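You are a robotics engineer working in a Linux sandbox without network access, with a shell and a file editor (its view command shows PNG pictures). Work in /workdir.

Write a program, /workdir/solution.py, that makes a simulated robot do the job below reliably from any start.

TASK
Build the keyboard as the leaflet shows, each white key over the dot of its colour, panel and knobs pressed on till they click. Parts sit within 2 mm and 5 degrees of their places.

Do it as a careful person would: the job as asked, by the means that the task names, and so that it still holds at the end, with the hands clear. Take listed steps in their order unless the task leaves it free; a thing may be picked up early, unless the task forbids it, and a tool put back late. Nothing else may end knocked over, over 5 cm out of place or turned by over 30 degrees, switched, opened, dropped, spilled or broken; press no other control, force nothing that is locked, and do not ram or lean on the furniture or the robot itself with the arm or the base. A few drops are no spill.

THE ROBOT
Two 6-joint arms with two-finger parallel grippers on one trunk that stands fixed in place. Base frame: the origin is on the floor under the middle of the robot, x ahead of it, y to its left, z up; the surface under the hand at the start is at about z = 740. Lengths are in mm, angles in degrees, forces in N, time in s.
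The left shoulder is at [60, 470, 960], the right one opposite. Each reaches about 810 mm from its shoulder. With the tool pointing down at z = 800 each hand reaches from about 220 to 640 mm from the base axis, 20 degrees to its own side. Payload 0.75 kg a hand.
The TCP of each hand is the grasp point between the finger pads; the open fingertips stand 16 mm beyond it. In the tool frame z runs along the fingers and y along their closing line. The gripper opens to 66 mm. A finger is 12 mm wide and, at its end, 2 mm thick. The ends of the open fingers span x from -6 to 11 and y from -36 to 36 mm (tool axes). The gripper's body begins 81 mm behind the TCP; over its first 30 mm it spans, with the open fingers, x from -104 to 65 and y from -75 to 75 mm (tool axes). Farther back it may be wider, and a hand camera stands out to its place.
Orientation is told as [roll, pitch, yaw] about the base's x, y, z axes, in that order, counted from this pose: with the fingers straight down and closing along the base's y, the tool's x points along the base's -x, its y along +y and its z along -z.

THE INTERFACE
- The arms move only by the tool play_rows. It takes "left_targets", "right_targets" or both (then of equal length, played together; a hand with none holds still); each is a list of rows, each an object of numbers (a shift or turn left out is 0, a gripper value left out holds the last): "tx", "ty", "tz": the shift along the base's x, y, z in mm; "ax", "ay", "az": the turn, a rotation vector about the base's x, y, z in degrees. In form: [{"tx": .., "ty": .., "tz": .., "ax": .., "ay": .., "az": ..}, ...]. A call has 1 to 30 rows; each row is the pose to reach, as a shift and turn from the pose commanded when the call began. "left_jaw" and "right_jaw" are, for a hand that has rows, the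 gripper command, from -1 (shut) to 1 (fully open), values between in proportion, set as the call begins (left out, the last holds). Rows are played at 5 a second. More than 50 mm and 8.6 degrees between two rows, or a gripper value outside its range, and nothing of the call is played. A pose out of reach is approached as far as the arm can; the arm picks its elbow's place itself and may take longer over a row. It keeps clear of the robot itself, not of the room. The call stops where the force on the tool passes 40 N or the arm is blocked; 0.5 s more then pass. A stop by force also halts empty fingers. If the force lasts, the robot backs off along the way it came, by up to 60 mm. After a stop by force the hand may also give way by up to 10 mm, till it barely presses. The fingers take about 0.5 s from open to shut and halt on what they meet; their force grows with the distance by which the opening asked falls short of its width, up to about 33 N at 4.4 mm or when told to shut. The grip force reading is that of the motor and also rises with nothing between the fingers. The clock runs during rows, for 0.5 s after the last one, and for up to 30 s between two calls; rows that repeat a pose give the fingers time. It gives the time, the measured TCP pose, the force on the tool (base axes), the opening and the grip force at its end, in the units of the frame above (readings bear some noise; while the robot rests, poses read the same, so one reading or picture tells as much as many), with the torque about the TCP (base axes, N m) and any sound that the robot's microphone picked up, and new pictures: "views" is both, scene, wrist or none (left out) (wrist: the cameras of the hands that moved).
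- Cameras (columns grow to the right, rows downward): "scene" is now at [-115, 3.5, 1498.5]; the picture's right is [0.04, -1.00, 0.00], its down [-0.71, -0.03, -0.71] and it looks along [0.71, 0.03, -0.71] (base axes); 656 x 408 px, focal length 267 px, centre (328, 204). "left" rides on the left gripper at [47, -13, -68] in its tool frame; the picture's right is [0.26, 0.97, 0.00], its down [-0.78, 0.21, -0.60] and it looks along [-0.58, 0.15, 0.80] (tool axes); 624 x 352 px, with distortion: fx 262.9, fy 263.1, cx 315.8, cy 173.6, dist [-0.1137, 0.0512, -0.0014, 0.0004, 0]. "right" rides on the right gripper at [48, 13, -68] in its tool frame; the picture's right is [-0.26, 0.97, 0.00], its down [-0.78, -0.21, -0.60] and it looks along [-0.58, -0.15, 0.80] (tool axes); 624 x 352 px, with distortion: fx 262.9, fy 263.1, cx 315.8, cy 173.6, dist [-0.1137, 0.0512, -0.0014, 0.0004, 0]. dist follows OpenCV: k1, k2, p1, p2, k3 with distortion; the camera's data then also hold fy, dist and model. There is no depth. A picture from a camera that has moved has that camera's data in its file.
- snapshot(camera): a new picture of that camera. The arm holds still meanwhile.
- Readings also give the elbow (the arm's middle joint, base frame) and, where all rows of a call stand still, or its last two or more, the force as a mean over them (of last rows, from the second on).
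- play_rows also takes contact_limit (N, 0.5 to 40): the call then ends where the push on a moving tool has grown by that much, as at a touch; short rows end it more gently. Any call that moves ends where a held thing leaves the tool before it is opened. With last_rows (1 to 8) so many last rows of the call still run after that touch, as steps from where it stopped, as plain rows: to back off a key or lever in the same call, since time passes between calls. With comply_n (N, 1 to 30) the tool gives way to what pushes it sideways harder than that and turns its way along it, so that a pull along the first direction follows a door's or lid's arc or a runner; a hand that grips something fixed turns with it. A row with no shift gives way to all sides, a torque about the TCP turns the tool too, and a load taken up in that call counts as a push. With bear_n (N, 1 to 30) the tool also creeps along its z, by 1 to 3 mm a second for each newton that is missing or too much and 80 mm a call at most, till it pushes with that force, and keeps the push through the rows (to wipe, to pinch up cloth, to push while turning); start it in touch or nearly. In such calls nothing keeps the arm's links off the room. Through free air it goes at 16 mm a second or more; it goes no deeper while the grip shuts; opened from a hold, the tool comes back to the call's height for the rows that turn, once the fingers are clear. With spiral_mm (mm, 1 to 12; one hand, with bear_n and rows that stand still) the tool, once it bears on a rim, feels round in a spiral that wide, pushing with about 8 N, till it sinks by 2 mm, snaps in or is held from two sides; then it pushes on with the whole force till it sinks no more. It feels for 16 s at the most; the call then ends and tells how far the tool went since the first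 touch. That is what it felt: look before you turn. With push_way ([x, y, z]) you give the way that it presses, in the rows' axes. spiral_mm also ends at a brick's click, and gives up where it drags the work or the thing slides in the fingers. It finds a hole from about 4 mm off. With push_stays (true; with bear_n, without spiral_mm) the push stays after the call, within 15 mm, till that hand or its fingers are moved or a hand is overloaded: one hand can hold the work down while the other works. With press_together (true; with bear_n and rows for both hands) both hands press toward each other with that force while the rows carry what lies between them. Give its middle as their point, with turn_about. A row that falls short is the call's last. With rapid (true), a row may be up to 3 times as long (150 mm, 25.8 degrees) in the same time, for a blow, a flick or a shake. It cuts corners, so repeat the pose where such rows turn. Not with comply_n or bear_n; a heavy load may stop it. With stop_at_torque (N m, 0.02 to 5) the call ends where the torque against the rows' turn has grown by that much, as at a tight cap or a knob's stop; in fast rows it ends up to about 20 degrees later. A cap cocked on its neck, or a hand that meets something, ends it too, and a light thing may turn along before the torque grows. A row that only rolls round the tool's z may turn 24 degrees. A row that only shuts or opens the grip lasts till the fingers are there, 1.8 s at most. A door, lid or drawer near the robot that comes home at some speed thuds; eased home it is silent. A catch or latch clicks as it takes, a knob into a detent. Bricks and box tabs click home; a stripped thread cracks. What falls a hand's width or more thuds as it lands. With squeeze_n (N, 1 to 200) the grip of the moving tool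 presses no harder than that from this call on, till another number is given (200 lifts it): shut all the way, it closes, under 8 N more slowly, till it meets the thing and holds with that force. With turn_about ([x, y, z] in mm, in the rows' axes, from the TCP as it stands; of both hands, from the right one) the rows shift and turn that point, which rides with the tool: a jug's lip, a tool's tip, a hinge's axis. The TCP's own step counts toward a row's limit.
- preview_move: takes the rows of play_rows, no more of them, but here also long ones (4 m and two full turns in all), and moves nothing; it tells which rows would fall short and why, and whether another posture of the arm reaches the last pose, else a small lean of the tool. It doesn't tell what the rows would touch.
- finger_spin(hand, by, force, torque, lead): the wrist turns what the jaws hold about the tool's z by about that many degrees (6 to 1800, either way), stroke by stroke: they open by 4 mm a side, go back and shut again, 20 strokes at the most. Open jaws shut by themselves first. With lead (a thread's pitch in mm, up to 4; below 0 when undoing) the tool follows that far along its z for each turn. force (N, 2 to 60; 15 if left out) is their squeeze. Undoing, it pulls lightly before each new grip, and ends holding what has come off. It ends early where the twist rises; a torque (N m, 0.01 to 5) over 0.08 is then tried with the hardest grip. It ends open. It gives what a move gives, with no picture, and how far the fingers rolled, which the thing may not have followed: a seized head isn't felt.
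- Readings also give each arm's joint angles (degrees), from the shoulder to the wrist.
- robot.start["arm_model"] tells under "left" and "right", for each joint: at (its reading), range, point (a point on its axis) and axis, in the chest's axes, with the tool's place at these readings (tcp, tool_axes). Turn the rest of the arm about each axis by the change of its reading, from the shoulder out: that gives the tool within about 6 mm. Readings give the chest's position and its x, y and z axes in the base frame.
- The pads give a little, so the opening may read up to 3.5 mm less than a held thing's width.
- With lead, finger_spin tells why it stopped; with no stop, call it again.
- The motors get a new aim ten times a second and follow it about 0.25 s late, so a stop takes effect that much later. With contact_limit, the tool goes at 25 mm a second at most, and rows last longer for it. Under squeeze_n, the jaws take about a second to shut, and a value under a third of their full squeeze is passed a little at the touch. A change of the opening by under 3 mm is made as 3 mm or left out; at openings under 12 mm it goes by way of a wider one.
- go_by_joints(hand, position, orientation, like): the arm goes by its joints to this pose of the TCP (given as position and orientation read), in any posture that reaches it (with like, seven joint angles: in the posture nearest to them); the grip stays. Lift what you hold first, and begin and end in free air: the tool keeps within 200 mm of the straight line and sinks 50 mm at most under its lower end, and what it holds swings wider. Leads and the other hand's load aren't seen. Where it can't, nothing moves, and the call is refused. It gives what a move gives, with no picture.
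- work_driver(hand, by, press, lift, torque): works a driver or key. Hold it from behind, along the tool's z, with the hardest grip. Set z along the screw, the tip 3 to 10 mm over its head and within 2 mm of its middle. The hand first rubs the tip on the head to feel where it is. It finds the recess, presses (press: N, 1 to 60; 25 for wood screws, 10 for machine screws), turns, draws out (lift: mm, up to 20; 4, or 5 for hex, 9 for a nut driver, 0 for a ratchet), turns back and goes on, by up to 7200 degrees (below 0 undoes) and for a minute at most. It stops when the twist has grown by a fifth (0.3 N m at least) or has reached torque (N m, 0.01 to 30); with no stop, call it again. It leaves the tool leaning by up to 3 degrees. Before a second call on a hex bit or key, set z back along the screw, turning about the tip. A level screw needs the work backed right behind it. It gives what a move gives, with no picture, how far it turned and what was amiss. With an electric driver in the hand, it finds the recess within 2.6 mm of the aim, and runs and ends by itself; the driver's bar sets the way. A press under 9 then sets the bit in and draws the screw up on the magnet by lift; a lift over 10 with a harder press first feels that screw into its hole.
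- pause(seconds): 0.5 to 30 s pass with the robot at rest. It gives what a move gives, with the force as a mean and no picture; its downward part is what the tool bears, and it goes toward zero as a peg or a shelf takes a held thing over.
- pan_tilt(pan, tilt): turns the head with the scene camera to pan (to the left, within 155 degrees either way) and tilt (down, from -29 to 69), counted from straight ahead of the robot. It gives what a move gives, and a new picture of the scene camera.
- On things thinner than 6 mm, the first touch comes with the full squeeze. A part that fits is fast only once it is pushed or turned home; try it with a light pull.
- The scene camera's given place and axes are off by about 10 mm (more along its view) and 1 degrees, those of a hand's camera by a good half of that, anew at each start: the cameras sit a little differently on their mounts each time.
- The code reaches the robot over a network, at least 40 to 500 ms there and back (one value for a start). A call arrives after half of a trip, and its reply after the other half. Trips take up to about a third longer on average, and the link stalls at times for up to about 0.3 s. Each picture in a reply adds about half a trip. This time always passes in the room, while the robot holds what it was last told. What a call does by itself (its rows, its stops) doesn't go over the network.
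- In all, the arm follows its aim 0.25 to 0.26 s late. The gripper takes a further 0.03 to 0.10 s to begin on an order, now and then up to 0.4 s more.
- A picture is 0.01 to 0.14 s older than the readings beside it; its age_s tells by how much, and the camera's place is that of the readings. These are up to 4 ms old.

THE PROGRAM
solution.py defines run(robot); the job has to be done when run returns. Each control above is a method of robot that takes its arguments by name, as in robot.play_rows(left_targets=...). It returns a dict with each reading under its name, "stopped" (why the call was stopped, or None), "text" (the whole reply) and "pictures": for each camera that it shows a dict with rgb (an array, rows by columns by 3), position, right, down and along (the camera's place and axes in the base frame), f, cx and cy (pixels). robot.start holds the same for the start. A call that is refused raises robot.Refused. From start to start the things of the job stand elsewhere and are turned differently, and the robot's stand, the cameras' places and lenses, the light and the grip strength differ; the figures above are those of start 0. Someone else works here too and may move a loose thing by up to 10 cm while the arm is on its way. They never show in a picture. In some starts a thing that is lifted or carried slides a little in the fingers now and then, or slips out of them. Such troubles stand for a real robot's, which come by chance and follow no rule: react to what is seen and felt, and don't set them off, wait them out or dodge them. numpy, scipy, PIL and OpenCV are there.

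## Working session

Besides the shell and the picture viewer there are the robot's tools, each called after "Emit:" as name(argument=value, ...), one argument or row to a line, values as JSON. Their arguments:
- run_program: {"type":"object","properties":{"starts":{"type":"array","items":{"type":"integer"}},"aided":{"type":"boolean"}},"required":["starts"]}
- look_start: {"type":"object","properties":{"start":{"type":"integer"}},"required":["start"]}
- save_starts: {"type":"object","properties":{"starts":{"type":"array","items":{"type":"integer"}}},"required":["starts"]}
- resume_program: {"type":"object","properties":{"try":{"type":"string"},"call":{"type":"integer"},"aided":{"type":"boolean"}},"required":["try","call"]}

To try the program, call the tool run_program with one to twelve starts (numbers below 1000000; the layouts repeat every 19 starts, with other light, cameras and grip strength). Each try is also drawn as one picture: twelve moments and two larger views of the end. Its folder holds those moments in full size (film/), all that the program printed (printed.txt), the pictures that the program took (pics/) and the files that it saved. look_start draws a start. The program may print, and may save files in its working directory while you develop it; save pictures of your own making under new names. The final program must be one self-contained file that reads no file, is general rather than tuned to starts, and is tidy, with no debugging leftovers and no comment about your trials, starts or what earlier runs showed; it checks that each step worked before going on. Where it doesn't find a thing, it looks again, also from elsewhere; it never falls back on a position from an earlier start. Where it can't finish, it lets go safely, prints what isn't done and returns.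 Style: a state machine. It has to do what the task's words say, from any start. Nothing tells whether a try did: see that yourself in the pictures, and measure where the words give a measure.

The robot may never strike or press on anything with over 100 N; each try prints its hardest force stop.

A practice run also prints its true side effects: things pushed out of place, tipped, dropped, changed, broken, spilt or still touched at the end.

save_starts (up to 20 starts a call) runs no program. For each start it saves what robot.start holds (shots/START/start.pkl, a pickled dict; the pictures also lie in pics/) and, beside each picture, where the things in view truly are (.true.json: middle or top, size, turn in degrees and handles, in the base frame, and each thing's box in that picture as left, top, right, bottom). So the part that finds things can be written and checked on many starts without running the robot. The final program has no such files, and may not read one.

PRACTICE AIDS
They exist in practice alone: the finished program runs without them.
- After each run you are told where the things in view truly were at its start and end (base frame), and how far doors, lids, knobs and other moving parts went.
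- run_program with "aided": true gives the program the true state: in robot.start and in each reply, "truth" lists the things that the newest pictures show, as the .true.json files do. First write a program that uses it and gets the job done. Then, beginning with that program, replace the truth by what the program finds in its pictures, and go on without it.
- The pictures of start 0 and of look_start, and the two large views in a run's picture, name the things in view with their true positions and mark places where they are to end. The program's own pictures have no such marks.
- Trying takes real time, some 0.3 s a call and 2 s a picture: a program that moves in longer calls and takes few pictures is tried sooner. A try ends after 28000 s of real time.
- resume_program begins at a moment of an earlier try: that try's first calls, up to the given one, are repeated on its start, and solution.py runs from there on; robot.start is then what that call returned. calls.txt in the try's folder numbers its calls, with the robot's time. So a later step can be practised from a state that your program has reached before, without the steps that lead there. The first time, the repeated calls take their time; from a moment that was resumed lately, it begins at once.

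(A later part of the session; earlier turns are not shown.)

```bash
cd /workdir; sed -n 420,900p solution.py
```

```text
                ((-1.24, 0.05, 14.28), (-19.61, 5.18, -35.83), 30)]
FINGER_HULLS = [np.array([(9.1, 0, 16.2), (9.1, 2.1, 16.2), (-0.6, 0, 16.1), (-0.6, 2.1, 16.1), (19.4, 24.2, -34.8),
                          (22.4, 6.6, -34.8), (-30.3, 8.2, -65), (-30.3, 25, -65)]),
                np.array([(x, y, z) for y in (6.9, 26.2) for x, z in
                          [*circle(15.7, -50.7, 13.2, 16), (-20, -55), (15.7, -78), (18.5, -33)]])]
FINGER_PLANES = [ConvexHull(hull).equations for hull in FINGER_HULLS]
BODY = np.array([(x, y, -81) for x in np.linspace(-30, 30, 6) for y in np.linspace(-75, 75, 14)]
                + [(x, y, z) for x, z in ((-42, -81), (-54, -81), (-66, -81), (-78, -85), (-91, -90), (-104, -95),
                                          (-104, -108), (-104, -121), (-104, -135)) for y in np.linspace(-33, 33, 7)]
                + [(x, y, z) for x, z in ((40, -72), (48, -65), (57, -59), (66, -68), (66, -80)) for y in np.linspace(-26, 26, 6)])
FINGER = np.concatenate([np.linspace(FINGER_HULLS[0][i], FINGER_HULLS[0][j], n) for i, j, n in
                         ((0, 2, 4), (1, 3, 4), (0, 5, 14), (1, 4, 14), (2, 6, 22), (3, 7, 22))])
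TRAVEL_Z = 828.0


def both_fingers(points, width):
    points = points + (0, width / 2, 0)
    return points, points * (1, -1, 1)


def hand_points(width):
    return np.concatenate([BODY, *both_fingers(FINGER, width)])


def platform_gap(tools):
    beyond = np.maximum(tools[..., 0:3:2, :3] @ BALLS[:, :3].T + tools[..., 0:3:2, 3:] - PLATFORM_EDGE, 0)
    return (np.hypot(beyond[..., 0, :], beyond[..., 1, :]) - BALLS[:, 3]).min(-1)


def finger_gap(points, width):
    """How far points in the tool's frame lie outside the fingers."""
    points = np.stack([points[..., 0], np.abs(points[..., 1]) - width / 2, points[..., 2]], -1)
    return np.min([(points @ planes[:, :3].T + planes[:, 3]).max(-1) for planes in FINGER_PLANES], 0)


class FingerOutline:
    """The fingers' straight edges at one opening, in the form that `Fit` takes."""
    solids, tone = (), 0

    def __init__(self, width):
        self.samples = np.array([np.r_[point, (line[1] - line[0]) / norm(line[1] - line[0]), 0, 0, -1, 0, 0, -1, 0]
                                 for edge in FINGER_EDGES
                                 for line in both_fingers(np.linspace(*edge), width) for point in line])


def hand_axes(yaw, lean):
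    """Fingers down, turned by yaw; a lean brings the camera on top."""
    return turn('z', yaw) @ turn('y', lean) @ DOWN


class Blocked(Exception):
    """A move was stopped or could not be made."""


class Arm:
    """One arm with its calibration, driven in joint space with the joints' slack made up for."""

    def __init__(self, robot, side):
        self.robot, self.side = robot, side
        self.sign = -1 if side == 'left' else 1
        self.shoulder = np.array([60.0, -470.0 * self.sign, 960.0])
        self.offsets, self.seat, self.mount = np.zeros(6), SAME, MOUNTS[side]
        self.trim, self.way = np.zeros(6), np.ones(6)
        self.load, self.clicks = None, 0
        self.read(robot.start)
        self.meant, self.aim = self.joints, self.forward(self.joints + self.sag(self.joints))

    def forward(self, q):
        s = self.sign
        return (shift(*self.shoulder) @ turn('z', s * q[0]) @ turn('y', q[1]) @ shift(UPPER_ARM[0], 0, UPPER_ARM[1])
                @ turn('y', q[2]) @ shift(z=FOREARM) @ turn('z', s * q[3]) @ turn('y', q[4]) @ turn('z', s * q[5])
                @ shift(z=WRIST_TO_TCP))

    def inverse(self, pose):
        """The joints' angles for a pose or a stack of poses."""
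        x, y, z = np.moveaxis(pose[..., :3, 3] - pose[..., :3, 2] * WRIST_TO_TCP - self.shoulder, -1, 0)
        upper, crook, swing = np.hypot(*UPPER_ARM), np.arctan2(*UPPER_ARM), np.arctan2(y, x)
        bend = np.arccos(np.clip((x * x + y * y + z * z - upper ** 2 - FOREARM ** 2) / (2 * upper * FOREARM), -1, 1))
        lift = np.arctan2(np.hypot(x, y), z) - np.arctan2(FOREARM * np.sin(bend), upper + FOREARM * np.cos(bend))
        rows = np.moveaxis(pose[..., :3, :3], (-2, -1), (0, 1))
        ahead, side = np.cos(swing) * rows[0] + np.sin(swing) * rows[1], np.cos(swing) * rows[1] - np.sin(swing) * rows[0]
        under = np.cos(lift + bend) * ahead - np.sin(lift + bend) * rows[2]
        along = np.sin(lift + bend) * ahead + np.cos(lift + bend) * rows[2]
        return np.degrees(np.stack([self.sign * swing, lift - crook, bend + crook, self.sign * np.arctan2(side[2], under[2]),
                                    np.arccos(np.clip(along[2], -1, 1)), self.sign * np.arctan2(along[1], -along[0])], -1))

    def sag(self, q):
        """What gravity asks of the command beyond the joints' angles."""
        return np.array([0, -0.94 * np.sin(np.radians(q[1])) - 0.97, -0.53 * np.sin(np.radians(q[1] + q[2])), 0, 0.08, 0])

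    def read(self, reply):
        self.reply = reply
        axes = Rotation.from_euler('xyz', reply[self.side + '_orientation'], degrees=True).as_matrix()
        self.reading = frame(reply[self.side + '_position'], axes @ DOWN[:3, :3])
        self.joints = self.inverse(self.reading)
        self.width = reply[self.side + '_width']
        self.clicks += any(sound in str(reply.get('heard')) for sound in ('snap', 'click'))

    @property
    def holding(self):
        return self.load is not None and self.width > self.load.width - 5

    def tool_at(self, q):
        return self.forward(q + self.offsets) @ self.seat

    @property
    def tool(self):
        return self.tool_at(self.joints)

    def solve(self, tool):
        return self.inverse(tool @ inv(self.seat)) - self.offsets

    def strain(self, tools, rise=70.0):
        """How near poses, and the same poses raised, bring the joints to their limits or the hand to the robot's platform."""
        q = np.stack([self.solve(tools), self.solve(shift(z=rise) @ tools)])
        room, gap = np.minimum(q - JOINT_LOW, JOINT_HIGH - q).min(0), platform_gap(tools)
        strain = (np.clip(1 - room / EASY_ROOM, 0, 1) ** 2).sum(-1) + np.clip((45 - gap) / 25, 0, None) ** 2
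        return np.where((room.min(-1) > 0) & (gap > 14), strain, np.inf)

    def view(self):
        """The hand camera's picture of the last reply, or a new one."""
        if self.side not in self.reply.get('pictures', ()):
            self.play([self.aim], views='wrist')
        view = View(self.reply['pictures'][self.side], self.tool @ self.mount)
        view.joints, view.width = self.joints, self.width
        self.mask_fingers(view)
        return view

    def mask_fingers(self, view):
        fingers = np.zeros_like(view.free)
        for hull in FINGER_HULLS:
            for points in both_fingers(hull, self.width):
                fill_hull(fingers, view.project(apply(self.tool, points)), 1)
        view.free[cv2.dilate(fingers, np.ones((9, 9), np.uint8)) > 0] = 0

    def play(self, aims, width=None, **options):
        """Plays commanded poses as rows, with more rows between those that lie far apart."""
        rows, last = [], self.aim
        for aim in aims:
            step = untwist(inv(last) @ aim)
            count = int(max(norm(step[:3]) / 48, norm(step[3:]) / 8.3)) + 1
            rows += [last @ twist(step * (k + 1) / count) for k in range(count)]
            last = aim
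        if width is not None:
            options[self.side + '_jaw'] = float(np.clip(width / OPEN * 2 - 1, -1, 1))
        views = options.pop('views', 'none')
        while rows:
            chunk, rows = rows[:30], rows[30:]
            moves = [np.r_[row[:3, 3] - self.aim[:3, 3], untwist(row @ inv(self.aim))[3:]] for row in chunk]
            options[self.side + '_targets'] = [dict(zip(('tx', 'ty', 'tz', 'ax', 'ay', 'az'), move.tolist())) for move in moves]
            self.read(self.robot.play_rows(views='none' if rows else views, **options))
            self.aim = chunk[-1]
            if self.reply['stopped'] or 'out of reach' in self.reply['text']:
                self.aim = self.forward(self.joints + self.sag(self.joints))
                raise Blocked(self.reply['stopped'] or 'out of reach')

    def command(self, q, way):
        slack = HALF_SLACK + (0, 0.59 * np.sin(np.radians(max(q[1], 0))), 0, 0, 0, 0)
        return self.forward(q + self.sag(q) + self.trim + slack * way)

    def follow(self, path, then=(), way=None, rest=1, learn=0.5, **options):
        """Leads the joints along a path, taking up each joint's slack where it turns round.

        The angles in `then` follow with the slack taken up in the given way.
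        """
        last, aims = self.joints, []
        for q in path:
            moving = np.abs(q - last) > 0.015
            self.way = np.where(moving, np.sign(q - last), self.way)
            aims.append(self.command(q, self.way))
            last = np.where(moving, q, last)
        for last in then:
            self.way = way
            aims.append(self.command(last, way))
        self.play(aims + aims[-1:] * rest, **options)
        self.meant, self.trim = last, self.trim + learn * (last - self.joints)

    def poise(self, tool, down=DOWNWARD, lead=(), **options):
        """Comes to rest just short of a pose, with every joint's slack taken up as for a descent through it."""
        q = self.solve(tool)
        rate = self.solve(shift(*down) @ tool) - q
        way = np.where(rate >= 0, 1.0, -1.0)
        step = 4 * rate + way * RUN_UP
        trim, before = self.trim, np.inf
        for _ in range(4):
            self.follow([*lead, *[q - 2 * step] * 3], [q - 1.5 * step, q - step], way, 2, 0.8, **options)
            lead, beyond = (), self.joints - q
            foreseen = self.tool_at(q + np.where(beyond * way > 0, beyond, 0.2 * (beyond + step)))
            if norm(apply(foreseen, TIP) - apply(tool, TIP)) < 0.9:
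                break
            short = (apply(self.tool_at(self.meant), TIP) - apply(self.tool, TIP)) @ down
            if short > max(5, 0.7 * before):
                self.trim = trim
                raise Blocked('something is in the way')
            before = short

    def sink(self, tool, drop, down=DOWNWARD, **options):
        """Goes on from being poised, through the pose and by `drop` beyond it, without turning a joint round.

        It aims a little short, then makes up for what the readings lack. Tells by how much it stays short.
        """
        def lag():
            return drop - (apply(self.tool, TIP) - apply(tool, TIP)) @ down

        below = [self.solve(shift(*depth * down) @ tool) for depth in np.linspace(0, drop - 0.8, int(drop / 3.5) + 2)]
        self.follow([], [*np.linspace(self.meant, below[0], 4)[1:3], *below], self.way, 2, 0)
        self.deepen(np.clip(lag(), 0, 3.5) * (lag() < 6), down, **options)
        return lag()

    def deepen(self, depth, down=DOWNWARD, **options):
        tool = self.tool_at(self.meant)
        below = [self.solve(shift(*step * down) @ tool) for step in np.linspace(0, depth, int(depth / 3.5) + 2)[1:]]
        self.follow([], below, self.way, 1, 0, **options)

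    def press(self, tool, force):
        """Bears straight down at the fingertips, asking of each joint what makes it give its share of the force.

        Most of the shoulder's slack is left out, since taking it up would read as a force.
        """
        q = self.solve(tool)
        levers = np.array([apply(self.tool_at(q + step), TIP)[2] - apply(tool, TIP)[2] for step in 0.1 * np.eye(6)]) / np.radians(0.1)
        give = -force * levers / STIFFNESS
        way = np.where(np.abs(levers) > 15, np.sign(give), np.sign(self.way)) * (1, 0.3, 1, 1, 1, 1)
        self.follow([], [q + give * 0.8, q + give], way, 2, 0)

    def straight(self, start, goal, step):
        motion = untwist(inv(start) @ goal)
        count = int(max(norm(motion[:3]) / step, norm(motion[3:]) * 5 / step)) + 1
        return [self.solve(start @ twist(motion * (k + 1) / count)) for k in range(count)]

    def line(self, tool, step=12.0, **options):
        """Moves the tool straight to a pose."""
        self.follow(self.straight(self.tool, tool, step), **options)

    def lifted(self, tool):
        """The pose, raised till the hand and its load are at travelling height and clear of the platform."""
        points = hand_points(OPEN)
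        if self.load is not None:
            points = np.r_[points, apply(self.load.held, self.load.shape.corners)]
        tool = shift(z=max(0.0, TRAVEL_Z - apply(tool, points)[:, 2].min())) @ tool
        while platform_gap(tool) < 14:
            tool = shift(z=4) @ tool
        return tool

    def route(self, tool):
        """The path up to travelling height, across by the joints, and down to a pose."""
        here = self.tool
        up, over = self.lifted(here), self.lifted(tool)
        start, goal = self.solve(up), self.solve(over)
        poses = [self.tool_at(start + (goal - start) * t) for t in np.linspace(0, 1, 9)]
        steps = np.array([untwist(inv(a) @ b) for a, b in zip(poses, poses[1:])])
        count = int(8 * max(norm(steps[:, :3]).max() / 42, norm(steps[:, 3:]).max() / 7.5)) + 1
        path = self.straight(here, up, 20.0) if up[2, 3] > here[2, 3] + 1 else []
        for t in np.r_[0.4, np.arange(1, count + 1) + 0.1, count + 0.7, count + 1] / (count + 1):
            path.append(self.solve(self.lifted(self.tool_at(start + (goal - start) * t))))
        return path + (self.straight(over, tool, 15.0) if over[2, 3] > tool[2, 3] + 1 else [])

    def travel(self, tool, **options):
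        self.follow(self.route(tool), **options)

    def park(self):
        if np.abs(self.joints - PARKED).max() > 5:
            self.travel(self.tool_at(PARKED))

    def grip(self, width, rows=2, **options):
        self.play([self.aim] * rows, width=width, **options)

    def looking(self, target, distance, axes):
        """The tool's poses that show a point in the clear part of the picture, and the camera's rays to it."""
        rays = (axes @ self.mount)[..., :3, :3] @ (0, -0.17, 0.985)
        tools = axes.copy()
        tools[..., :3, 3] = target - distance * rays - axes[..., :3, :3] @ self.mount[:3, 3]
        return tools, rays

# ---------------------------------------------------------------- calibration

def redness(view):
    red, green, blue = cv2.split(view.rgb)
    return (np.clip((red - 1.75 * np.maximum(green, blue) - 5) / 10, -1, 1) * view.free).astype(np.float32)


def spot_case(view):
    """The case's rough pose in a picture of the whole table, or None."""
    evidence = redness(view)
    _, _, stats, centres = cv2.connectedComponentsWithStats(cv2.dilate(np.uint8(evidence > 0), np.ones((5, 5))))
    found = []
    for centre in centres[1:][stats[1:, 4] > 150]:
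        x, y, _ = view.ground(centre, MAT_Z + 25)
        if 200 < x < 800 and abs(y) < 600:
            poses = [shift(x, y, MAT_Z + 10.5) @ turn('z', yaw) @ shift(-64, -23) for yaw in range(-40, 41, 5)]
            for reach in (30, 5):
                best = match(view, evidence, CASE_LAYERS, poses, reach, margin=12)[0]
                poses = [best[1] @ shift(64, 23) @ turn('z', yaw) @ shift(-64, -23) for yaw in range(-6, 7)]
            found += [best] if best[1][0, 3] > 250 else []
    score, pose = max(found, key=lambda result: result[0], default=(0, None))
    return pose if score > 500 * (view.f / 270) ** 2 else None


def fit_case_from_afar(view, guess):
    """Fits the case in a picture of a camera whose pose is known only roughly."""
    evidence = redness(view)
    for reach, yaws in ((90, range(-12, 13, 3)), (10, range(-3, 4))):
        poses = [guess @ shift(64, 23, z) @ turn('z', yaw) @ shift(-64, -23) for yaw in yaws for z in (-14, 0, 14)]
        guess = match(view, evidence, CASE_LAYERS, poses, reach, margin=12)[0][1]
    random, best = np.random.default_rng(0), None
    for attempt in range(14):
        start = guess @ shift(64, 23) @ twist(random.normal(size=6) * (3, 3, 5, 2.5, 2.5, 1) * bool(attempt)) @ shift(-64, -23)
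        fit = Fit([(view, CASE, ())], guess, (15, 15, 15, 5, 5, 5), (10, 7, 5, 3, 2, 2), start)
        best = fit if best is None or fit.count > best.count else best
        if best.share > 0.5 and attempt > 2:
            break
    return best


def fit_mount(arm, views):
    """Finds where the camera sits from the fingers' outlines. Tells whether it did."""
    for view in views:
        view.pose, view.free = MOUNTS[arm.side], view.inside
    sights = [(view, FingerOutline(view.width), ()) for view in views]
    random, best = np.random.default_rng(0), None
    for attempt in range(60):
        start = twist(random.normal(size=6) * (5, 4, 6, 0.3, 0.3, 0.3) * bool(attempt))
        fit = Fit(sights, SAME, (5, 5, 7, 1, 1, 1), (30, 20, 10, 5, 3, 2, 2), start)
        best = fit if best is None or fit.count > best.count else best
        if best.share > 0.7 and attempt > 5:
            break
    arm.mount = inv(best.pose) @ MOUNTS[arm.side]
    return best.share > 0.5


class Calibration:
    """Finds the case's pose and the errors of the joints' readings from the hand cameras' sights of the case."""
    SPREAD = np.r_[30, 30, 1.0, 0.1, 0.1, 3, np.tile(np.r_[[2.5] * 6, 0.8, 0.5, 0.8, 0.3, 0.3, 0.3], 2)]

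    def __init__(self, arms, case):
        self.arms, self.guess, self.case = arms, case, case
        self.values, self.sights = np.zeros(30), []

    def add(self, arm, view, fit):
        floor = np.diag(np.array([0.3, 0.3, 0.3, 0.07, 0.07, 0.07]) ** 2)
        spread = 2 * np.linalg.inv(fit.information[:6, :6] + 1e-4 * np.eye(6)) + floor
        self.sights.append((arm, view.joints, inv(view.pose) @ fit.pose, np.linalg.inv(np.linalg.cholesky(spread))))

    def adopt(self, values):
        self.values, self.case = values, self.guess @ twist(values[:6])
        for arm, own in zip(self.arms, values[6:].reshape(2, 12)):
            arm.offsets, arm.seat = own[:6], twist(own[6:])

    def misfit(self, values):
        self.adopt(values)
        errors = [weight @ untwist(inv(arm.tool_at(q) @ arm.mount @ seen) @ self.case) for arm, q, seen, weight in self.sights]
        return np.r_[np.ravel(errors), values / self.SPREAD]

    def solve(self):
        self.adopt(least_squares(self.misfit, self.values, loss='soft_l1', f_scale=2, max_nfev=25).x)


# ---------------------------------------------------------------- finding the loose parts

# How much of the red, green and blue light each key's dot takes away.
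DOTS = [(0.28, 1.18, 1.29), (0.06, 0.49, 0.95), (0.03, 0.14, 0.85), (0.87, 0.49, 0.89),
        (1.07, 0.40, 0.42), (1.02, 0.79, 0.38), (0.63, 0.97, 0.43), (0.01, 0.26, 0.19)]
# On a ground brighter than this, white parts reach the top of the camera's range and their dots are bleached.
BRIGHT_GROUND, CLIPPED = 140.0, 248.0
PALE = WHITE_KEYS + [STRIP, PANEL]
TIPPED = {BLACK_KEY: (90, -90), WHEEL: (68, -68), STRIP: (), PANEL: (),
          **{key: (25, -25, 90, -90, 180) for key in WHITE_KEYS}}
FLOORS = {STRIP: (8, 0), PANEL: (8, 0), WHEEL: (1.5,)}
SPIN_AXIS = {KNOB: 2, WHEEL: 1}
# The share of its edges that a part usually shows; black on black, many don't.
CLARITY = {BLACK_KEY: 0.85, WHEEL: 0.72}
CLOSE = 240.0
KNOB_AXES = [SAME, turn('y', 180)] + [turn('z', yaw) @ turn('y', tilt) for tilt in (30, 60, 90, 120) for yaw in range(0, 360, 30)]


class Thing:
    """A part that was seen. `sure` is false for a white key whose dot has not been read; a `fallen` one lies in or against the case."""

    def __init__(self, shape, pose, quality, sure=True, distance=0.0, square=True, fallen=False):
        self.shape, self.pose, self.quality, self.sure = shape, squared(shape, pose) if square else pose, quality, sure
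        self.fallen = fallen
        self.distance, self.rank = distance, quality + 0.2 * sure - distance / 1000

    @property
    def middle(self):
        return apply(self.pose, self.shape.middle)

    @property
    def bottom(self):
        return apply(self.pose, self.shape.corners)[:, 2].min()

    @property
    def on_stand(self):
        return self.shape in (STRIP, PANEL, WHEEL) and self.pose[2, 2] > 0.98 and self.bottom > MAT_Z + (-3 if self.shape is WHEEL else 4)

    def overlaps(self, other):
        core = self.shape.middle + np.linspace(-0.4, 0.4, 21)[:, None] * (self.shape.high - self.shape.low) * longest(self.shape)
        level = shift(z=other.middle[2] - self.middle[2]) @ self.pose
        return (other.shape.depth(apply(inv(other.pose) @ level, core)) > -2).mean() > 0.25


def longest(shape):
    return np.eye(3)[np.argmax(shape.high - shape.low)]


def squared(shape, pose):
    """Of the poses in which a symmetric part looks the same, the plainest."""
    if shape in (STRIP, WHEEL) and pose[1, 1] < 0:
        pose = pose @ turn('z', 180)
    if shape is WHEEL:
        return pose @ turn('y', np.degrees(np.arctan2(pose[2, 0], pose[2, 2])))
    if shape is KNOB:
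        way = pose[0, :2] if abs(pose[2, 2]) > 0.8 else (pose[2, 1], -pose[2, 0])
        return pose @ turn('z', heading(way))
    return pose


def resting(shape, axes, x, y, floor):
    """The pose with these axes whose middle is over a point and whose lowest corner is on a floor."""
    middle = apply(axes, shape.middle)
    return shift(x - middle[0], y - middle[1], floor - apply(axes, shape.corners)[:, 2].min()) @ axes


def freedom(shape, pose, across, height, tilt, yaw):
    """A spread that is given for level and upright ways, in the shape's own frame."""
    upright = pose[2, :3] ** 2
    spread = np.r_[across ** (1 - upright) * height ** upright, tilt ** (1 - upright) * yaw ** upright]
    if shape in SPIN_AXIS:
        spread[3 + SPIN_AXIS[shape]] = 0.001
    if shape is STRIP:
        spread[4] = 0.1
    return spread


def mark_mismatch(view, shape, pose):
    """How unlike its own a white key's dot or a knob's end looks (under 1: like it), or None if that isn't in sight."""
    def colour(x, radius, z):
        pixels = view.project(apply(pose, np.c_[circle(x, 0, radius, 16), np.full(16, z)]))
        free = view.is_free(pixels)
        return np.maximum(np.median(view.colours(pixels[None, free])[0], 0), 1) if free.mean() > 0.7 else None

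    ray = apply(inv(pose), view.pose[:3, 3]) - shape.middle
    facing = ray[2] / norm(ray)
    if shape in WHITE_KEYS and facing > 0.35:
        white, mark = colour(1.0, 5.8, 15.7), colour(-18.1, 5.8, 15.7)
    elif shape is KNOB and abs(facing) > 0.3:
        white = mark = colour(0, 4.5, 16.0 * (facing > 0))
    else:
        return None
    if white is None or mark is None:
        return None
    body = view.paint(np.zeros_like(view.free), shape, pose)
    ground = np.median(view.rgb[cv2.dilate(body, np.ones((15, 15))) > body, 1])
    if shape is KNOB:
        return (max(0.42 * ground, 1.7 * np.percentile(view.rgb[body > 0, 1], 20)) / mark[1]) ** np.sign(facing)
    taken, bleached = np.log(white / mark) + 1e-6, np.log(max(ground / BRIGHT_GROUND, 1)) * (white.min() > CLIPPED)
    owns = [np.maximum(np.subtract(DOTS[WHITE_KEYS.index(shape)], loss), 0.01) for loss in np.linspace(0, bleached, 4)]
    return min(max(angle_between(taken, own) / 14, abs(np.log(norm(taken) / norm(own))) / 1.25) for own in owns)


def capped(views, pose):
    """Whether the views bear out which end of a knob is its cap."""
    mismatches = [mismatch for mismatch in (mark_mismatch(view, KNOB, pose) for view in views) if mismatch is not None]
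    return np.prod(mismatches) < 1


class Search:
    """Finds parts in one view: light and dark patches are matched with outlines, then fitted edge by edge."""

    def __init__(self, view, bench):
        self.view, self.bench, self.known, self.hints = view, bench, bench.fixtures(), []
        self.scale = view.f / norm(view.ground(view.centre - (0, 50), MAT_Z) - view.pose[:3, 3])
        ground = view.ground(np.indices(view.free.shape)[::-1].transpose(1, 2, 0), MAT_Z + 3)
        inland = bench.inland(ground)
        self.rim = inland < 0
        self.open = view.free * (inland > -18) * (norm(ground - view.pose[:3, 3]) < 1.8 * (view.pose[2, 3] - MAT_Z))
        for shape, pose in self.known:
            self.cover(shape, pose)
        red, green, blue = cv2.split(cv2.GaussianBlur(view.rgb, (0, 0), 0.7).clip(8, 255))
        usual = np.median(green[self.open > 0]) if self.open.any() else 128
        around = cv2.medianBlur(np.uint8(np.where(self.open > 0, green, usual)), min(int(70 * self.scale), 120) * 2 + 1)
```

Emit:
run_program(
  starts=[210,211,216,217,218,220,221,224,225,209],
)

```text
start 210: the program ran to its end; ended at 1495 s after 574 calls; force stops 0; side effects: none; picture: runs/036_start210/film.png
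truly, at the start (base frame, mm): red dot piano key middle [476.0, 393.0, 754.0], turned 173.0 degrees; black piano key middle [635.0, -22.0, 762.0], turned -155.0 degrees; orange dot piano key middle [355.0, -190.0, 757.0], turned -66.0 degrees; black piano key middle [537.0, 198.0, 762.0], turned -92.0 degrees; yellow dot piano key middle [335.0, 56.0, 757.0], turned 151.0 degrees; green dot piano key middle [415.0, -309.0, 757.0], turned 52.0 degrees; black piano key middle [537.0, 241.0, 762.0], turned -91.0 degrees; teal dot piano key middle [402.0, 409.0, 753.0], turned 3.0 degrees; black piano key middle [481.0, 294.0, 762.0], turned 94.0 degrees; blue dot piano key middle [526.0, -408.0, 748.0], turned 74.0 degrees; black piano key middle [594.0, 359.0, 762.0], turned -80.0 degrees; purple dot piano key middle [405.0, 215.0, 757.0], turned -87.0 degrees; pink dot piano key middle [383.0, -470.0, 748.0], turned -29.0 degrees; contact strip middle [630.0, -260.0, 761.0], turned -90.0 degrees; modulation wheel middle [545.0, -330.0, 771.0], turned -90.0 degrees; control panel middle [627.0, 240.0, 761.0], turned -90.0 degrees
truly, at the end (base frame, mm): red dot piano key middle [489.0, 47.0, 777.0], turned -91.0 degrees; black piano key middle [513.0, -58.0, 782.0], turned -90.0 degrees; orange dot piano key middle [489.0, 24.0, 777.0], turned -90.0 degrees; black piano key middle [513.0, -86.0, 782.0], turned -90.0 degrees; yellow dot piano key middle [488.0, 0.0, 777.0], turned -90.0 degrees; green dot piano key middle [488.0, -23.0, 777.0], turned -90.0 degrees; black piano key middle [513.0, 38.0, 782.0], turned -91.0 degrees; teal dot piano key middle [488.0, -47.0, 777.0], turned -90.0 degrees; black piano key middle [514.0, 10.0, 782.0], turned -90.0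 degrees; blue dot piano key middle [488.0, -70.0, 777.0], turned -90.0 degrees; black piano key middle [513.0, -32.0, 782.0], turned -91.0 degrees; purple dot piano key middle [488.0, -93.0, 777.0], turned -90.0 degrees; pink dot piano key middle [488.0, -117.0, 777.0], turned -90.0 degrees; modulation wheel middle [474.0, 87.0, 783.0], turned -91.0 degrees; control panel middle [559.0, -35.0, 791.0], turned -90.0 degrees; ribbed knob middle [568.0, 25.0, 805.0], turned -156.0 degrees
contact strip is in its place
red key is in its place
orange key is in its place
yellow key is in its place
green key is in its place
teal key is in its place
blue key is in its place
purple key is in its place
pink key is in its place
stopped: something is in the way
black key 1 is in its place
black key 2 is in its place
black key 3 is in its place
black key 4 is in its place
black key 5 is in its place
wheel is in its place
panel is in its place
stopped: something is in the way
knob 1 is in its place
knob 2 is in its place
knob 3 is in its place

start 211: the program ran to its end; ended at 1471 s after 530 calls; force stops 0; side effects: none; picture: runs/036_start211/film.png
truly, at the start (base frame, mm): red dot piano key middle [405.0, 270.0, 757.0], turned -93.0 degrees; black piano key middle [352.0, 68.0, 762.0], turned 144.0 degrees; orange dot piano key middle [405.0, -235.0, 757.0], turned -90.0 degrees; black piano key middle [503.0, 204.0, 762.0], turned -179.0 degrees; yellow dot piano key middle [405.0, 160.0, 757.0], turned -87.0 degrees; green dot piano key middle [435.0, -414.0, 753.0], turned -126.0 degrees; black piano key middle [543.0, 434.0, 753.0], turned 74.0 degrees; teal dot piano key middle [405.0, 325.0, 757.0], turned -93.0 degrees; black piano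 key middle [570.0, 296.0, 762.0], turned 11.0 degrees; blue dot piano key middle [354.0, -327.0, 757.0], turned -79.0 degrees; black piano key middle [437.0, 393.0, 758.0], turned -22.0 degrees; purple dot piano key middle [405.0, 215.0, 757.0], turned -87.0 degrees; pink dot piano key middle [405.0, -180.0, 757.0], turned -89.0 degrees; contact strip middle [630.0, -260.0, 761.0], turned -90.0 degrees; modulation wheel middle [545.0, -330.0, 771.0], turned -90.0 degrees; control panel middle [627.0, 240.0, 761.0], turned -90.0 degrees
truly, at the end (base frame, mm): red dot piano key middle [489.0, 50.0, 777.0], turned -90.0 degrees; black piano key middle [515.0, -29.0, 782.0], turned -90.0 degrees; orange dot piano key middle [490.0, 26.0, 777.0], turned -90.0 degrees; black piano key middle [514.0, 40.0, 782.0], turned -90.0 degrees; yellow dot piano key middle [490.0, 2.0, 777.0], turned -90.0 degrees; green dot piano key middle [490.0, -21.0, 777.0], turned -90.0 degrees; black piano key middle [515.0, -56.0, 782.0], turned -90.0 degrees; teal dot piano key middle [490.0, -44.0, 777.0], turned -90.0 degrees; black piano key middle [514.0, -83.0, 782.0], turned -90.0 degrees; blue dot piano key middle [491.0, -68.0, 777.0], turned -89.0 degrees; black piano key middle [514.0, 12.0, 782.0], turned -90.0 degrees; purple dot piano key middle [491.0, -91.0, 777.0], turned -90.0 degrees; pink dot piano key middle [490.0, -115.0, 777.0], turned -90.0 degrees; modulation wheel middle [475.0, 89.0, 783.0], turned -89.0 degrees; control panel middle [560.0, -32.0, 791.0], turned -90.0 degrees; ribbed knob middle [569.0, 28.0, 805.0], turned 60.0 degrees
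contact strip is in its place
red key is in its place
orange key is in its place
yellow key is in its place
green key is in its place
teal key is in its place
blue key is in its place
purple key is in its place
pink key is in its place
black key 1 is in its place
black key 2 is in its place
stopped: something is in the way
black key 3 is in its place
black key 4 is in its place
black key 5 is in its place
wheel is in its place
panel is in its place
knob 1 is in its place
knob 2 is in its place
knob 3 is in its place

start 216: the program ran to its end; ended at 1461 s after 543 calls; force stops 0; side effects: none; picture: runs/036_start216/film.png
truly, at the start (base frame, mm): red dot piano key middle [405.0, 270.0, 757.0], turned -93.0 degrees; black piano key middle [352.0, -64.0, 762.0], turned 28.0 degrees; orange dot piano key middle [403.0, -274.0, 757.0], turned 94.0 degrees; black piano key middle [537.0, 198.0, 762.0], turned -92.0 degrees; yellow dot piano key middle [483.0, 155.0, 757.0], turned -87.0 degrees; green dot piano key middle [405.0, -345.0, 757.0], turned -89.0 degrees; black piano key middle [433.0, 433.0, 753.0], turned -180.0 degrees; teal dot piano key middle [405.0, 325.0, 757.0], turned -93.0 degrees; black piano key middle [537.0, 284.0, 762.0], turned -88.0 degrees; blue dot piano key middle [372.0, -430.0, 753.0], turned -145.0 degrees; black piano key middle [521.0, 412.0, 753.0], turned 79.0 degrees; purple dot piano key middle [405.0, 215.0, 757.0], turned -87.0 degrees; pink dot piano key middle [405.0, -180.0, 757.0], turned -89.0 degrees; contact strip middle [630.0, -260.0, 761.0], turned -90.0 degrees; modulation wheel middle [544.0, -330.0, 771.0], turned -90.0 degrees; control panel middle [627.0, 240.0, 761.0],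 turned -90.0 degrees
truly, at the end (base frame, mm): red dot piano key middle [489.0, 48.0, 777.0], turned -90.0 degrees; black piano key middle [514.0, -31.0, 782.0], turned -90.0 degrees; orange dot piano key middle [490.0, 25.0, 777.0], turned -90.0 degrees; black piano key middle [513.0, -85.0, 782.0], turned -90.0 degrees; yellow dot piano key middle [489.0, 1.0, 777.0], turned -90.0 degrees; green dot piano key middle [489.0, -22.0, 777.0], turned -91.0 degrees; black piano key middle [514.0, 38.0, 782.0], turned -91.0 degrees; teal dot piano key middle [488.0, -46.0, 777.0], turned -90.0 degrees; black piano key middle [513.0, -58.0, 782.0], turned -90.0 degrees; blue dot piano key middle [488.0, -70.0, 777.0], turned -90.0 degrees; black piano key middle [514.0, 10.0, 782.0], turned -90.0 degrees; purple dot piano key middle [488.0, -93.0, 777.0], turned -90.0 degrees; pink dot piano key middle [489.0, -117.0, 777.0], turned -90.0 degrees; modulation wheel middle [475.0, 88.0, 783.0], turned -91.0 degrees; control panel middle [559.0, -34.0, 791.0], turned -90.0 degrees; ribbed knob middle [568.0, -35.0, 805.0], turned 174.0 degrees
contact strip is in its place
red key is in its place
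orange key is in its place
yellow key is in its place
green key is in its place
teal key is in its place
blue key is in its place
purple key is in its place
pink key is in its place
black key 1 is in its place
black key 2 is in its place
black key 3 is in its place
black key 4 is in its place
black key 5 is in its place
wheel is in its place
panel is in its place
knob 1 is in its place
knob 2 is in its place
knob 3 is in its place

start 217: the program ran to its end; ended at 1570 s after 531 calls; force stops 0; side effects: none; picture: runs/036_start217/film.png
truly, at the start (base frame, mm): red dot piano key middle [355.0, 400.0, 748.0], turned 101.0 degrees; black piano key middle [487.0, 155.0, 762.0], turned -88.0 degrees; orange dot piano key middle [355.0, -235.0, 757.0], turned -90.0 degrees; black piano key middle [487.0, 198.0, 762.0], turned -92.0 degrees; yellow dot piano key middle [355.0, 160.0, 757.0], turned -87.0 degrees; green dot piano key middle [393.0, -334.0, 757.0], turned 75.0 degrees; black piano key middle [486.0, 266.0, 762.0], turned 126.0 degrees; teal dot piano key middle [468.0, 324.0, 757.0], turned -96.0 degrees; black piano key middle [340.0, 310.0, 762.0], turned -82.0 degrees; blue dot piano key middle [447.0, -436.0, 748.0], turned 130.0 degrees; black piano key middle [474.0, 444.0, 753.0], turned -175.0 degrees; purple dot piano key middle [355.0, 215.0, 757.0], turned -87.0 degrees; pink dot piano key middle [355.0, -180.0, 757.0], turned -89.0 degrees; contact strip middle [580.0, -260.0, 761.0], turned -90.0 degrees; modulation wheel middle [495.0, -330.0, 771.0], turned -90.0 degrees; control panel middle [577.0, 240.0, 761.0], turned -90.0 degrees
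truly, at the end (base frame, mm): red dot piano key middle [439.0, 48.0, 777.0], turned -90.0 degrees; black piano key middle [463.0, -31.0, 782.0], turned -90.0 degrees; orange dot piano key middle [439.0, 25.0, 777.0], turned -90.0 degrees; black piano key middle [463.0, 11.0, 782.0], turned -90.0 degrees; yellow dot piano key middle [439.0, 1.0, 777.0], turned -90.0 degrees; green dot piano key middle [438.0, -23.0, 777.0], turned -90.0 degrees; black piano key middle [463.0, 39.0, 782.0], turned -90.0 degrees; teal dot piano key middle [438.0, -46.0, 777.0], turned -90.0 degrees; black piano key middle [463.0, -84.0, 782.0], turned -90.0 degrees; blue dot piano key middle [438.0, -70.0, 777.0], turned -90.0 degrees; black piano key middle [463.0, -58.0, 782.0], turned -90.0 degrees; purple dot piano key middle [438.0, -92.0, 777.0], turned -90.0 degrees; pink dot piano key middle [439.0, -117.0, 777.0], turned -90.0 degrees; contact strip middle [464.0, -34.0, 763.0], turned -90.0 degrees; modulation wheel middle [424.0, 88.0, 783.0], turned -90.0 degrees; control panel middle [509.0, -34.0, 791.0], turned -90.0 degrees
contact strip is in its place
red key is in its place
orange key is in its place
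yellow key is in its place
green key is in its place
teal key is in its place
blue key is in its place
stopped: stopped in row 5 (right hand): the held thing left the tool; the commanded pose is now the measured one
purple key is in its place
pink key is in its place
black key 1 is in its place
black key 2 is in its place
black key 3 is in its place
black key 4 is in its place
black key 5 is in its place
wheel is in its place
panel is in its place
knob 1 is in its place
knob 2 is in its place
knob 3 is in its place

start 218: the program ran to its end; ended at 1876 s after 655 calls; force stops 0; side effects: none; picture: runs/036_start218/film.png
truly, at the start (base frame, mm): red dot piano key middle [482.0, 414.0, 748.0], turned -21.0 degrees; black piano key middle [595.0, 103.0, 762.0], turned 88.0 degrees; orange dot piano key middle [417.0, -247.0, 757.0], turned 172.0 degrees; black piano key middle [577.0, 159.0, 762.0], turned 101.0 degrees; yellow dot piano key middle [455.0, 110.0, 757.0], turned -87.0 degrees; green dot piano key middle [455.0, -395.0, 757.0], turned -89.0 degrees; black piano key middle [587.0, 191.0, 762.0], turned -91.0 degrees; teal dot piano key middle [473.0, 243.0, 757.0], turned -133.0 degrees; black piano key middle [587.0, 234.0, 762.0], turned -88.0 degrees; blue dot piano key middle [455.0, -340.0, 757.0], turned -90.0 degrees; black piano key middle [560.0, 329.0, 760.0], turned -3.0 degrees; purple dot piano key middle [455.0, 165.0, 757.0], turned -87.0 degrees; pink dot piano key middle [482.0, -467.0, 748.0], turned -90.0 degrees; contact strip middle [680.0, -310.0, 761.0], turned -90.0 degrees; modulation wheel middle [594.0, -380.0, 771.0], turned -90.0 degrees; control panel middle [677.0, 190.0, 761.0],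 turned -90.0 degrees
truly, at the end (base frame, mm): red dot piano key middle [538.0, 0.0, 777.0], turned -90.0 degrees; black piano key middle [562.0, -79.0, 782.0], turned -90.0 degrees; orange dot piano key middle [538.0, -24.0, 777.0], turned -90.0 degrees; black piano key middle [562.0, -38.0, 782.0], turned -90.0 degrees; yellow dot piano key middle [538.0, -47.0, 777.0], turned -90.0 degrees; green dot piano key middle [538.0, -70.0, 777.0], turned -90.0 degrees; black piano key middle [562.0, -9.0, 782.0], turned -90.0 degrees; teal dot piano key middle [538.0, -94.0, 777.0], turned -90.0 degrees; black piano key middle [562.0, -133.0, 782.0], turned -90.0 degrees; blue dot piano key middle [538.0, -118.0, 777.0], turned -90.0 degrees; black piano key middle [563.0, -106.0, 782.0], turned -90.0 degrees; purple dot piano key middle [538.0, -141.0, 777.0], turned -90.0 degrees; pink dot piano key middle [538.0, -165.0, 777.0], turned -90.0 degrees; modulation wheel middle [524.0, 40.0, 783.0], turned -91.0 degrees; control panel middle [608.0, -82.0, 791.0], turned -90.0 degrees; ribbed knob middle [618.0, -82.0, 805.0], turned -114.0 degrees
contact strip is in its place
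red key is in its place
orange key is in its place
yellow key is in its place
green key is in its place
teal key is in its place
blue key is in its place
purple key is in its place
pink key is in its place
black key 1 is in its place
black key 2 is in its place
black key 3 is in its place
black key 4 is in its place
black key 5 is in its place
wheel is in its place
stopped: something is in the way
panel is in its place
knob 1 is in its place
knob 2 is in its place
knob 3 is in its place

start 220: the program ran to its end; ended at 1578 s after 561 calls; force stops 0; side effects: none; picture: runs/036_start220/film.png
truly, at the start (base frame, mm): red dot piano key middle [528.0, 350.0, 748.0], turned -97.0 degrees; black piano key middle [620.0, -10.0, 762.0], turned 1.0 degrees; orange dot piano key middle [349.0, -279.0, 757.0], turned -77.0 degrees; black piano key middle [537.0, 148.0, 762.0], turned -92.0 degrees; yellow dot piano key middle [405.0, 110.0, 757.0], turned -87.0 degrees; green dot piano key middle [379.0, -455.0, 754.0], turned -65.0 degrees; black piano key middle [516.0, 197.0, 762.0], turned -123.0 degrees; teal dot piano key middle [405.0, 275.0, 757.0], turned -93.0 degrees; black piano key middle [378.0, 235.0, 762.0], turned -89.0 degrees; blue dot piano key middle [472.0, -333.0, 757.0], turned -176.0 degrees; black piano key middle [520.0, 255.0, 762.0], turned -111.0 degrees; purple dot piano key middle [405.0, 165.0, 757.0], turned -87.0 degrees; pink dot piano key middle [405.0, -230.0, 757.0], turned -89.0 degrees; contact strip middle [630.0, -310.0, 761.0], turned -90.0 degrees; modulation wheel middle [544.0, -380.0, 771.0], turned -90.0 degrees; control panel middle [627.0, 190.0, 761.0], turned -90.0 degrees
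truly, at the end (base frame, mm): red dot piano key middle [474.0, -5.0, 777.0], turned -96.0 degrees; black piano key middle [494.0, -45.0, 782.0], turned -96.0 degrees; orange dot piano key middle [471.0, -28.0, 777.0], turned -96.0 degrees; black piano key middle [484.0, -140.0, 782.0], turned -96.0 degrees; yellow dot piano key middle [469.0, -52.0, 777.0], turned -96.0 degrees; green dot piano key middle [467.0, -75.0, 777.0], turned -96.0 degrees; black piano key middle [490.0, -87.0, 782.0], turned -96.0 degrees; teal dot piano key middle [465.0, -99.0, 777.0], turned -96.0 degrees; black piano key middle [497.0, -17.0, 782.0], turned -96.0 degrees; blue dot piano key middle [462.0, -123.0, 777.0], turned -96.0 degrees; black piano key middle [487.0, -113.0, 782.0], turned -96.0 degrees; purple dot piano key middle [460.0, -145.0, 777.0], turned -96.0 degrees; pink dot piano key middle [457.0, -169.0, 777.0], turned -96.0 degrees; modulation wheel middle [463.0, 35.0, 783.0], turned -95.0 degrees; control panel middle [535.0, -94.0, 791.0], turned -96.0 degrees; ribbed knob middle [538.0, -155.0, 805.0], turned -62.0 degrees
contact strip is in its place
red key is in its place
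orange key is in its place
yellow key is in its place
green key is in its place
teal key is in its place
blue key is in its place
purple key is in its place
pink key is in its place
black key 1 is in its place
black key 2 is in its place
black key 3 is in its place
black key 4 is in its place
black key 5 is in its place
wheel is in its place
panel is in its place
knob 1 is in its place
knob 2 is in its place
knob 3 is in its place

start 221: the program ran to its end; ended at 1607 s after 564 calls; force stops 0; side effects: none; picture: runs/036_start221/film.png
truly, at the start (base frame, mm): red dot piano key middle [405.0, 220.0, 757.0], turned -93.0 degrees; black piano key middle [325.0, -67.0, 762.0], turned 69.0 degrees; orange dot piano key middle [405.0, -285.0, 757.0], turned -90.0 degrees; black piano key middle [537.0, 148.0, 762.0], turned -92.0 degrees; yellow dot piano key middle [330.0, 78.0, 757.0], turned -34.0 degrees; green dot piano key middle [427.0, -416.0, 757.0], turned -71.0 degrees; black piano key middle [538.0, 191.0, 762.0], turned -91.0 degrees; teal dot piano key middle [405.0, 275.0, 757.0], turned -93.0 degrees; black piano key middle [466.0, 403.0, 753.0], turned -162.0 degrees; blue dot piano key middle [405.0, -340.0, 757.0], turned -90.0 degrees; black piano key middle [521.0, 296.0, 762.0], turned 147.0 degrees; purple dot piano key middle [405.0, 165.0, 757.0], turned -87.0 degrees; pink dot piano key middle [405.0, -230.0, 757.0], turned -89.0 degrees; contact strip middle [630.0, -310.0, 761.0], turned -90.0 degrees; modulation wheel middle [545.0, -380.0, 771.0], turned -90.0 degrees; control panel middle [627.0, 190.0, 761.0], turned -90.0 degrees
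truly, at the end (base frame, mm): red dot piano key middle [489.0, 0.0, 777.0], turned -90.0 degrees; black piano key middle [514.0, -38.0, 782.0], turned -90.0 degrees; orange dot piano key middle [489.0, -24.0, 777.0], turned -90.0 degrees; black piano key middle [513.0, -10.0, 782.0], turned -90.0 degrees; yellow dot piano key middle [490.0, -48.0, 777.0], turned -90.0 degrees; green dot piano key middle [489.0, -71.0, 777.0], turned -90.0 degrees; black piano key middle [514.0, -106.0, 782.0], turned -90.0 degrees; teal dot piano key middle [489.0, -95.0, 777.0], turned -90.0 degrees; black piano key middle [514.0, -133.0, 782.0], turned -90.0 degrees; blue dot piano key middle [489.0, -118.0, 777.0], turned -90.0 degrees; black piano key middle [514.0, -79.0, 782.0], turned -90.0 degrees; purple dot piano key middle [489.0, -142.0, 777.0], turned -90.0 degrees; pink dot piano key middle [489.0, -165.0, 777.0], turned -90.0 degrees; modulation wheel middle [475.0, 39.0, 783.0], turned -91.0 degrees; control panel middle [559.0, -83.0, 791.0], turned -90.0 degrees; ribbed knob middle [569.0, -143.0, 805.0], turned -42.0 degrees
contact strip is in its place
red key is in its place
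orange key is in its place
yellow key is in its place
green key is in its place
teal key is in its place
blue key is in its place
purple key is in its place
pink key is in its place
black key 1 is in its place
black key 2 is in its place
black key 3 is in its place
black key 4 is in its place
black key 5 is in its place
wheel is in its place
panel is in its place
knob 1 is in its place
knob 2 is in its place
knob 3 is in its place

start 224: the program ran to its end; ended at 1468 s after 524 calls; force stops 0; side effects: none; picture: runs/036_start224/film.png
truly, at the start (base frame, mm): red dot piano key middle [405.0, 270.0, 757.0], turned -93.0 degrees; black piano key middle [388.0, 91.0, 762.0], turned -172.0 degrees; orange dot piano key middle [405.0, -235.0, 757.0], turned -90.0 degrees; black piano key middle [502.0, 201.0, 762.0], turned 165.0 degrees; yellow dot piano key middle [343.0, -71.0, 757.0], turned 158.0 degrees; green dot piano key middle [362.0, -431.0, 753.0], turned 180.0 degrees; black piano key middle [481.0, 412.0, 753.0], turned 136.0 degrees; teal dot piano key middle [386.0, 405.0, 753.0], turned 32.0 degrees; black piano key middle [537.0, 284.0, 762.0], turned -88.0 degrees; blue dot piano key middle [405.0, -290.0, 757.0], turned -90.0 degrees; black piano key middle [570.0, 406.0, 753.0], turned 86.0 degrees; purple dot piano key middle [405.0, 215.0, 757.0], turned -87.0 degrees; pink dot piano key middle [441.0, -185.0, 757.0], turned -100.0 degrees; contact strip middle [630.0, -260.0, 761.0], turned -90.0 degrees; modulation wheel middle [544.0, -330.0, 771.0], turned -90.0 degrees; control panel middle [627.0, 240.0, 761.0], turned -90.0 degrees
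truly, at the end (base frame, mm): red dot piano key middle [488.0, 50.0, 777.0], turned -90.0 degrees; black piano key middle [513.0, -82.0, 782.0], turned -90.0 degrees; orange dot piano key middle [488.0, 27.0, 777.0], turned -90.0 degrees; black piano key middle [513.0, 41.0, 782.0], turned -90.0 degrees; yellow dot piano key middle [488.0, 3.0, 777.0], turned -90.0 degrees; green dot piano key middle [489.0, -20.0, 777.0], turned -90.0 degrees; black piano key middle [513.0, -28.0, 782.0], turned -90.0 degrees; teal dot piano key middle [488.0, -44.0, 777.0], turned -90.0 degrees; black piano key middle [513.0, 13.0, 782.0], turned -90.0 degrees; blue dot piano key middle [488.0, -67.0, 777.0], turned -90.0 degrees; black piano key middle [513.0, -55.0, 782.0], turned -90.0 degrees; purple dot piano key middle [488.0, -91.0, 777.0], turned -90.0 degrees; pink dot piano key middle [489.0, -114.0, 777.0], turned -90.0 degrees; modulation wheel middle [474.0, 91.0, 783.0], turned -90.0 degrees; control panel middle [559.0, -32.0, 791.0], turned -90.0 degrees; ribbed knob middle [568.0, -92.0, 805.0], turned 3.0 degrees
contact strip is in its place
red key is in its place
orange key is in its place
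yellow key is in its place
green key is in its place
teal key is in its place
blue key is in its place
purple key is in its place
pink key is in its place
black key 1 is in its place
black key 2 is in its place
black key 3 is in its place
black key 4 is in its place
black key 5 is in its place
wheel is in its place
panel is in its place
knob 1 is in its place
knob 2 is in its place
knob 3 is in its place

start 225: the program ran to its end; ended at 1404 s after 510 calls; force stops 0; side effects: none; picture: runs/036_start225/film.png
truly, at the start (base frame, mm): red dot piano key middle [432.0, 429.0, 748.0], turned -112.0 degrees; black piano key middle [537.0, 155.0, 762.0], turned -88.0 degrees; orange dot piano key middle [405.0, -235.0, 757.0], turned -90.0 degrees; black piano key middle [537.0, 198.0, 762.0], turned -92.0 degrees; yellow dot piano key middle [372.0, -34.0, 757.0], turned 170.0 degrees; green dot piano key middle [405.0, -345.0, 757.0], turned -89.0 degrees; black piano key middle [537.0, 241.0, 762.0], turned -91.0 degrees; teal dot piano key middle [405.0, 325.0, 757.0], turned -93.0 degrees; black piano key middle [421.0, 270.0, 762.0], turned -83.0 degrees; blue dot piano key middle [405.0, -290.0, 757.0], turned -90.0 degrees; black piano key middle [533.0, 373.0, 760.0], turned 1.0 degrees; purple dot piano key middle [405.0, 215.0, 757.0], turned -87.0 degrees; pink dot piano key middle [405.0, -180.0, 757.0], turned -89.0 degrees; contact strip middle [630.0, -260.0, 761.0], turned -90.0 degrees; modulation wheel middle [544.0, -330.0, 771.0], turned -90.0 degrees; control panel middle [627.0, 240.0, 761.0], turned -90.0 degrees
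truly, at the end (base frame, mm): red dot piano key middle [489.0, 49.0, 777.0], turned -90.0 degrees; black piano key middle [513.0, -30.0, 782.0], turned -90.0 degrees; orange dot piano key middle [489.0, 25.0, 777.0], turned -90.0 degrees; black piano key middle [513.0, -57.0, 782.0], turned -90.0 degrees; yellow dot piano key middle [489.0, 1.0, 777.0], turned -90.0 degrees; green dot piano key middle [489.0, -22.0, 777.0], turned -90.0 degrees; black piano key middle [514.0, -84.0, 782.0], turned -90.0 degrees; teal dot piano key middle [489.0, -46.0, 777.0], turned -90.0 degrees; black piano key middle [513.0, 11.0, 782.0], turned -90.0 degrees; blue dot piano key middle [489.0, -69.0, 777.0], turned -90.0 degrees; black piano key middle [514.0, 39.0, 782.0], turned -90.0 degrees; purple dot piano key middle [489.0, -93.0, 777.0], turned -90.0 degrees; pink dot piano key middle [489.0, -116.0, 777.0], turned -90.0 degrees; modulation wheel middle [475.0, 89.0, 783.0], turned -91.0 degrees; control panel middle [559.0, -34.0, 791.0], turned -90.0 degrees; ribbed knob middle [569.0, -94.0, 805.0], turned 25.0 degrees
contact strip is in its place
red key is in its place
orange key is in its place
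yellow key is in its place
green key is in its place
teal key is in its place
blue key is in its place
purple key is in its place
pink key is in its place
black key 1 is in its place
black key 2 is in its place
black key 3 is in its place
black key 4 is in its place
black key 5 is in its place
wheel is in its place
panel is in its place
knob 1 is in its place
knob 2 is in its place
knob 3 is in its place

start 209: the program ran to its end; ended at 1535 s after 551 calls; force stops 0; side effects: none; picture: runs/036_start209/film.png
truly, at the start (base frame, mm): red dot piano key middle [355.0, 170.0, 757.0], turned -93.0 degrees; black piano key middle [487.0, 55.0, 762.0], turned -88.0 degrees; orange dot piano key middle [312.0, -494.0, 755.0], turned 165.0 degrees; black piano key middle [487.0, 98.0, 762.0], turned -92.0 degrees; yellow dot piano key middle [583.0, -58.0, 757.0], turned -178.0 degrees; green dot piano key middle [450.0, -325.0, 757.0], turned 174.0 degrees; black piano key middle [356.0, 261.0, 762.0], turned -56.0 degrees; teal dot piano key middle [470.0, 326.0, 748.0], turned -6.0 degrees; black piano key middle [498.0, 225.0, 762.0], turned -110.0 degrees; blue dot piano key middle [438.0, -527.0, 748.0], turned -85.0 degrees; black piano key middle [338.0, 332.0, 753.0], turned 62.0 degrees; purple dot piano key middle [337.0, 104.0, 757.0], turned -85.0 degrees; pink dot piano key middle [355.0, -280.0, 757.0], turned -89.0 degrees; contact strip middle [580.0, -360.0, 761.0], turned -90.0 degrees; modulation wheel middle [494.0, -430.0, 771.0], turned -90.0 degrees; control panel middle [577.0, 140.0, 761.0], turned -90.0 degrees
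truly, at the end (base frame, mm): red dot piano key middle [438.0, -49.0, 777.0], turned -90.0 degrees; black piano key middle [463.0, -87.0, 782.0], turned -90.0 degrees; orange dot piano key middle [438.0, -73.0, 777.0], turned -90.0 degrees; black piano key middle [463.0, -58.0, 782.0], turned -90.0 degrees; yellow dot piano key middle [438.0, -95.0, 777.0], turned -90.0 degrees; green dot piano key middle [439.0, -120.0, 777.0], turned -90.0 degrees; black piano key middle [463.0, -155.0, 782.0], turned -90.0 degrees; teal dot piano key middle [438.0, -143.0, 777.0], turned -90.0 degrees; black piano key middle [463.0, -127.0, 782.0], turned -90.0 degrees; blue dot piano key middle [439.0, -166.0, 777.0], turned -90.0 degrees; black piano key middle [463.0, -181.0, 782.0], turned -90.0 degrees; purple dot piano key middle [438.0, -190.0, 777.0], turned -90.0 degrees; pink dot piano key middle [439.0, -213.0, 777.0], turned -90.0 degrees; modulation wheel middle [425.0, -8.0, 783.0], turned -90.0 degrees; control panel middle [509.0, -131.0, 791.0], turned -90.0 degrees; ribbed knob middle [518.0, -131.0, 805.0], turned 107.0 degrees
contact strip is in its place
red key is in its place
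orange key is in its place
yellow key is in its place
green key is in its place
teal key is in its place
blue key is in its place
purple key is in its place
pink key is in its place
black key 1 is in its place
black key 2 is in its place
black key 3 is in its place
black key 4 is in its place
black key 5 is in its place
wheel is in its place
panel is in its place
knob 1 is in its place
knob 2 is in its place
knob 3 is in its place
```

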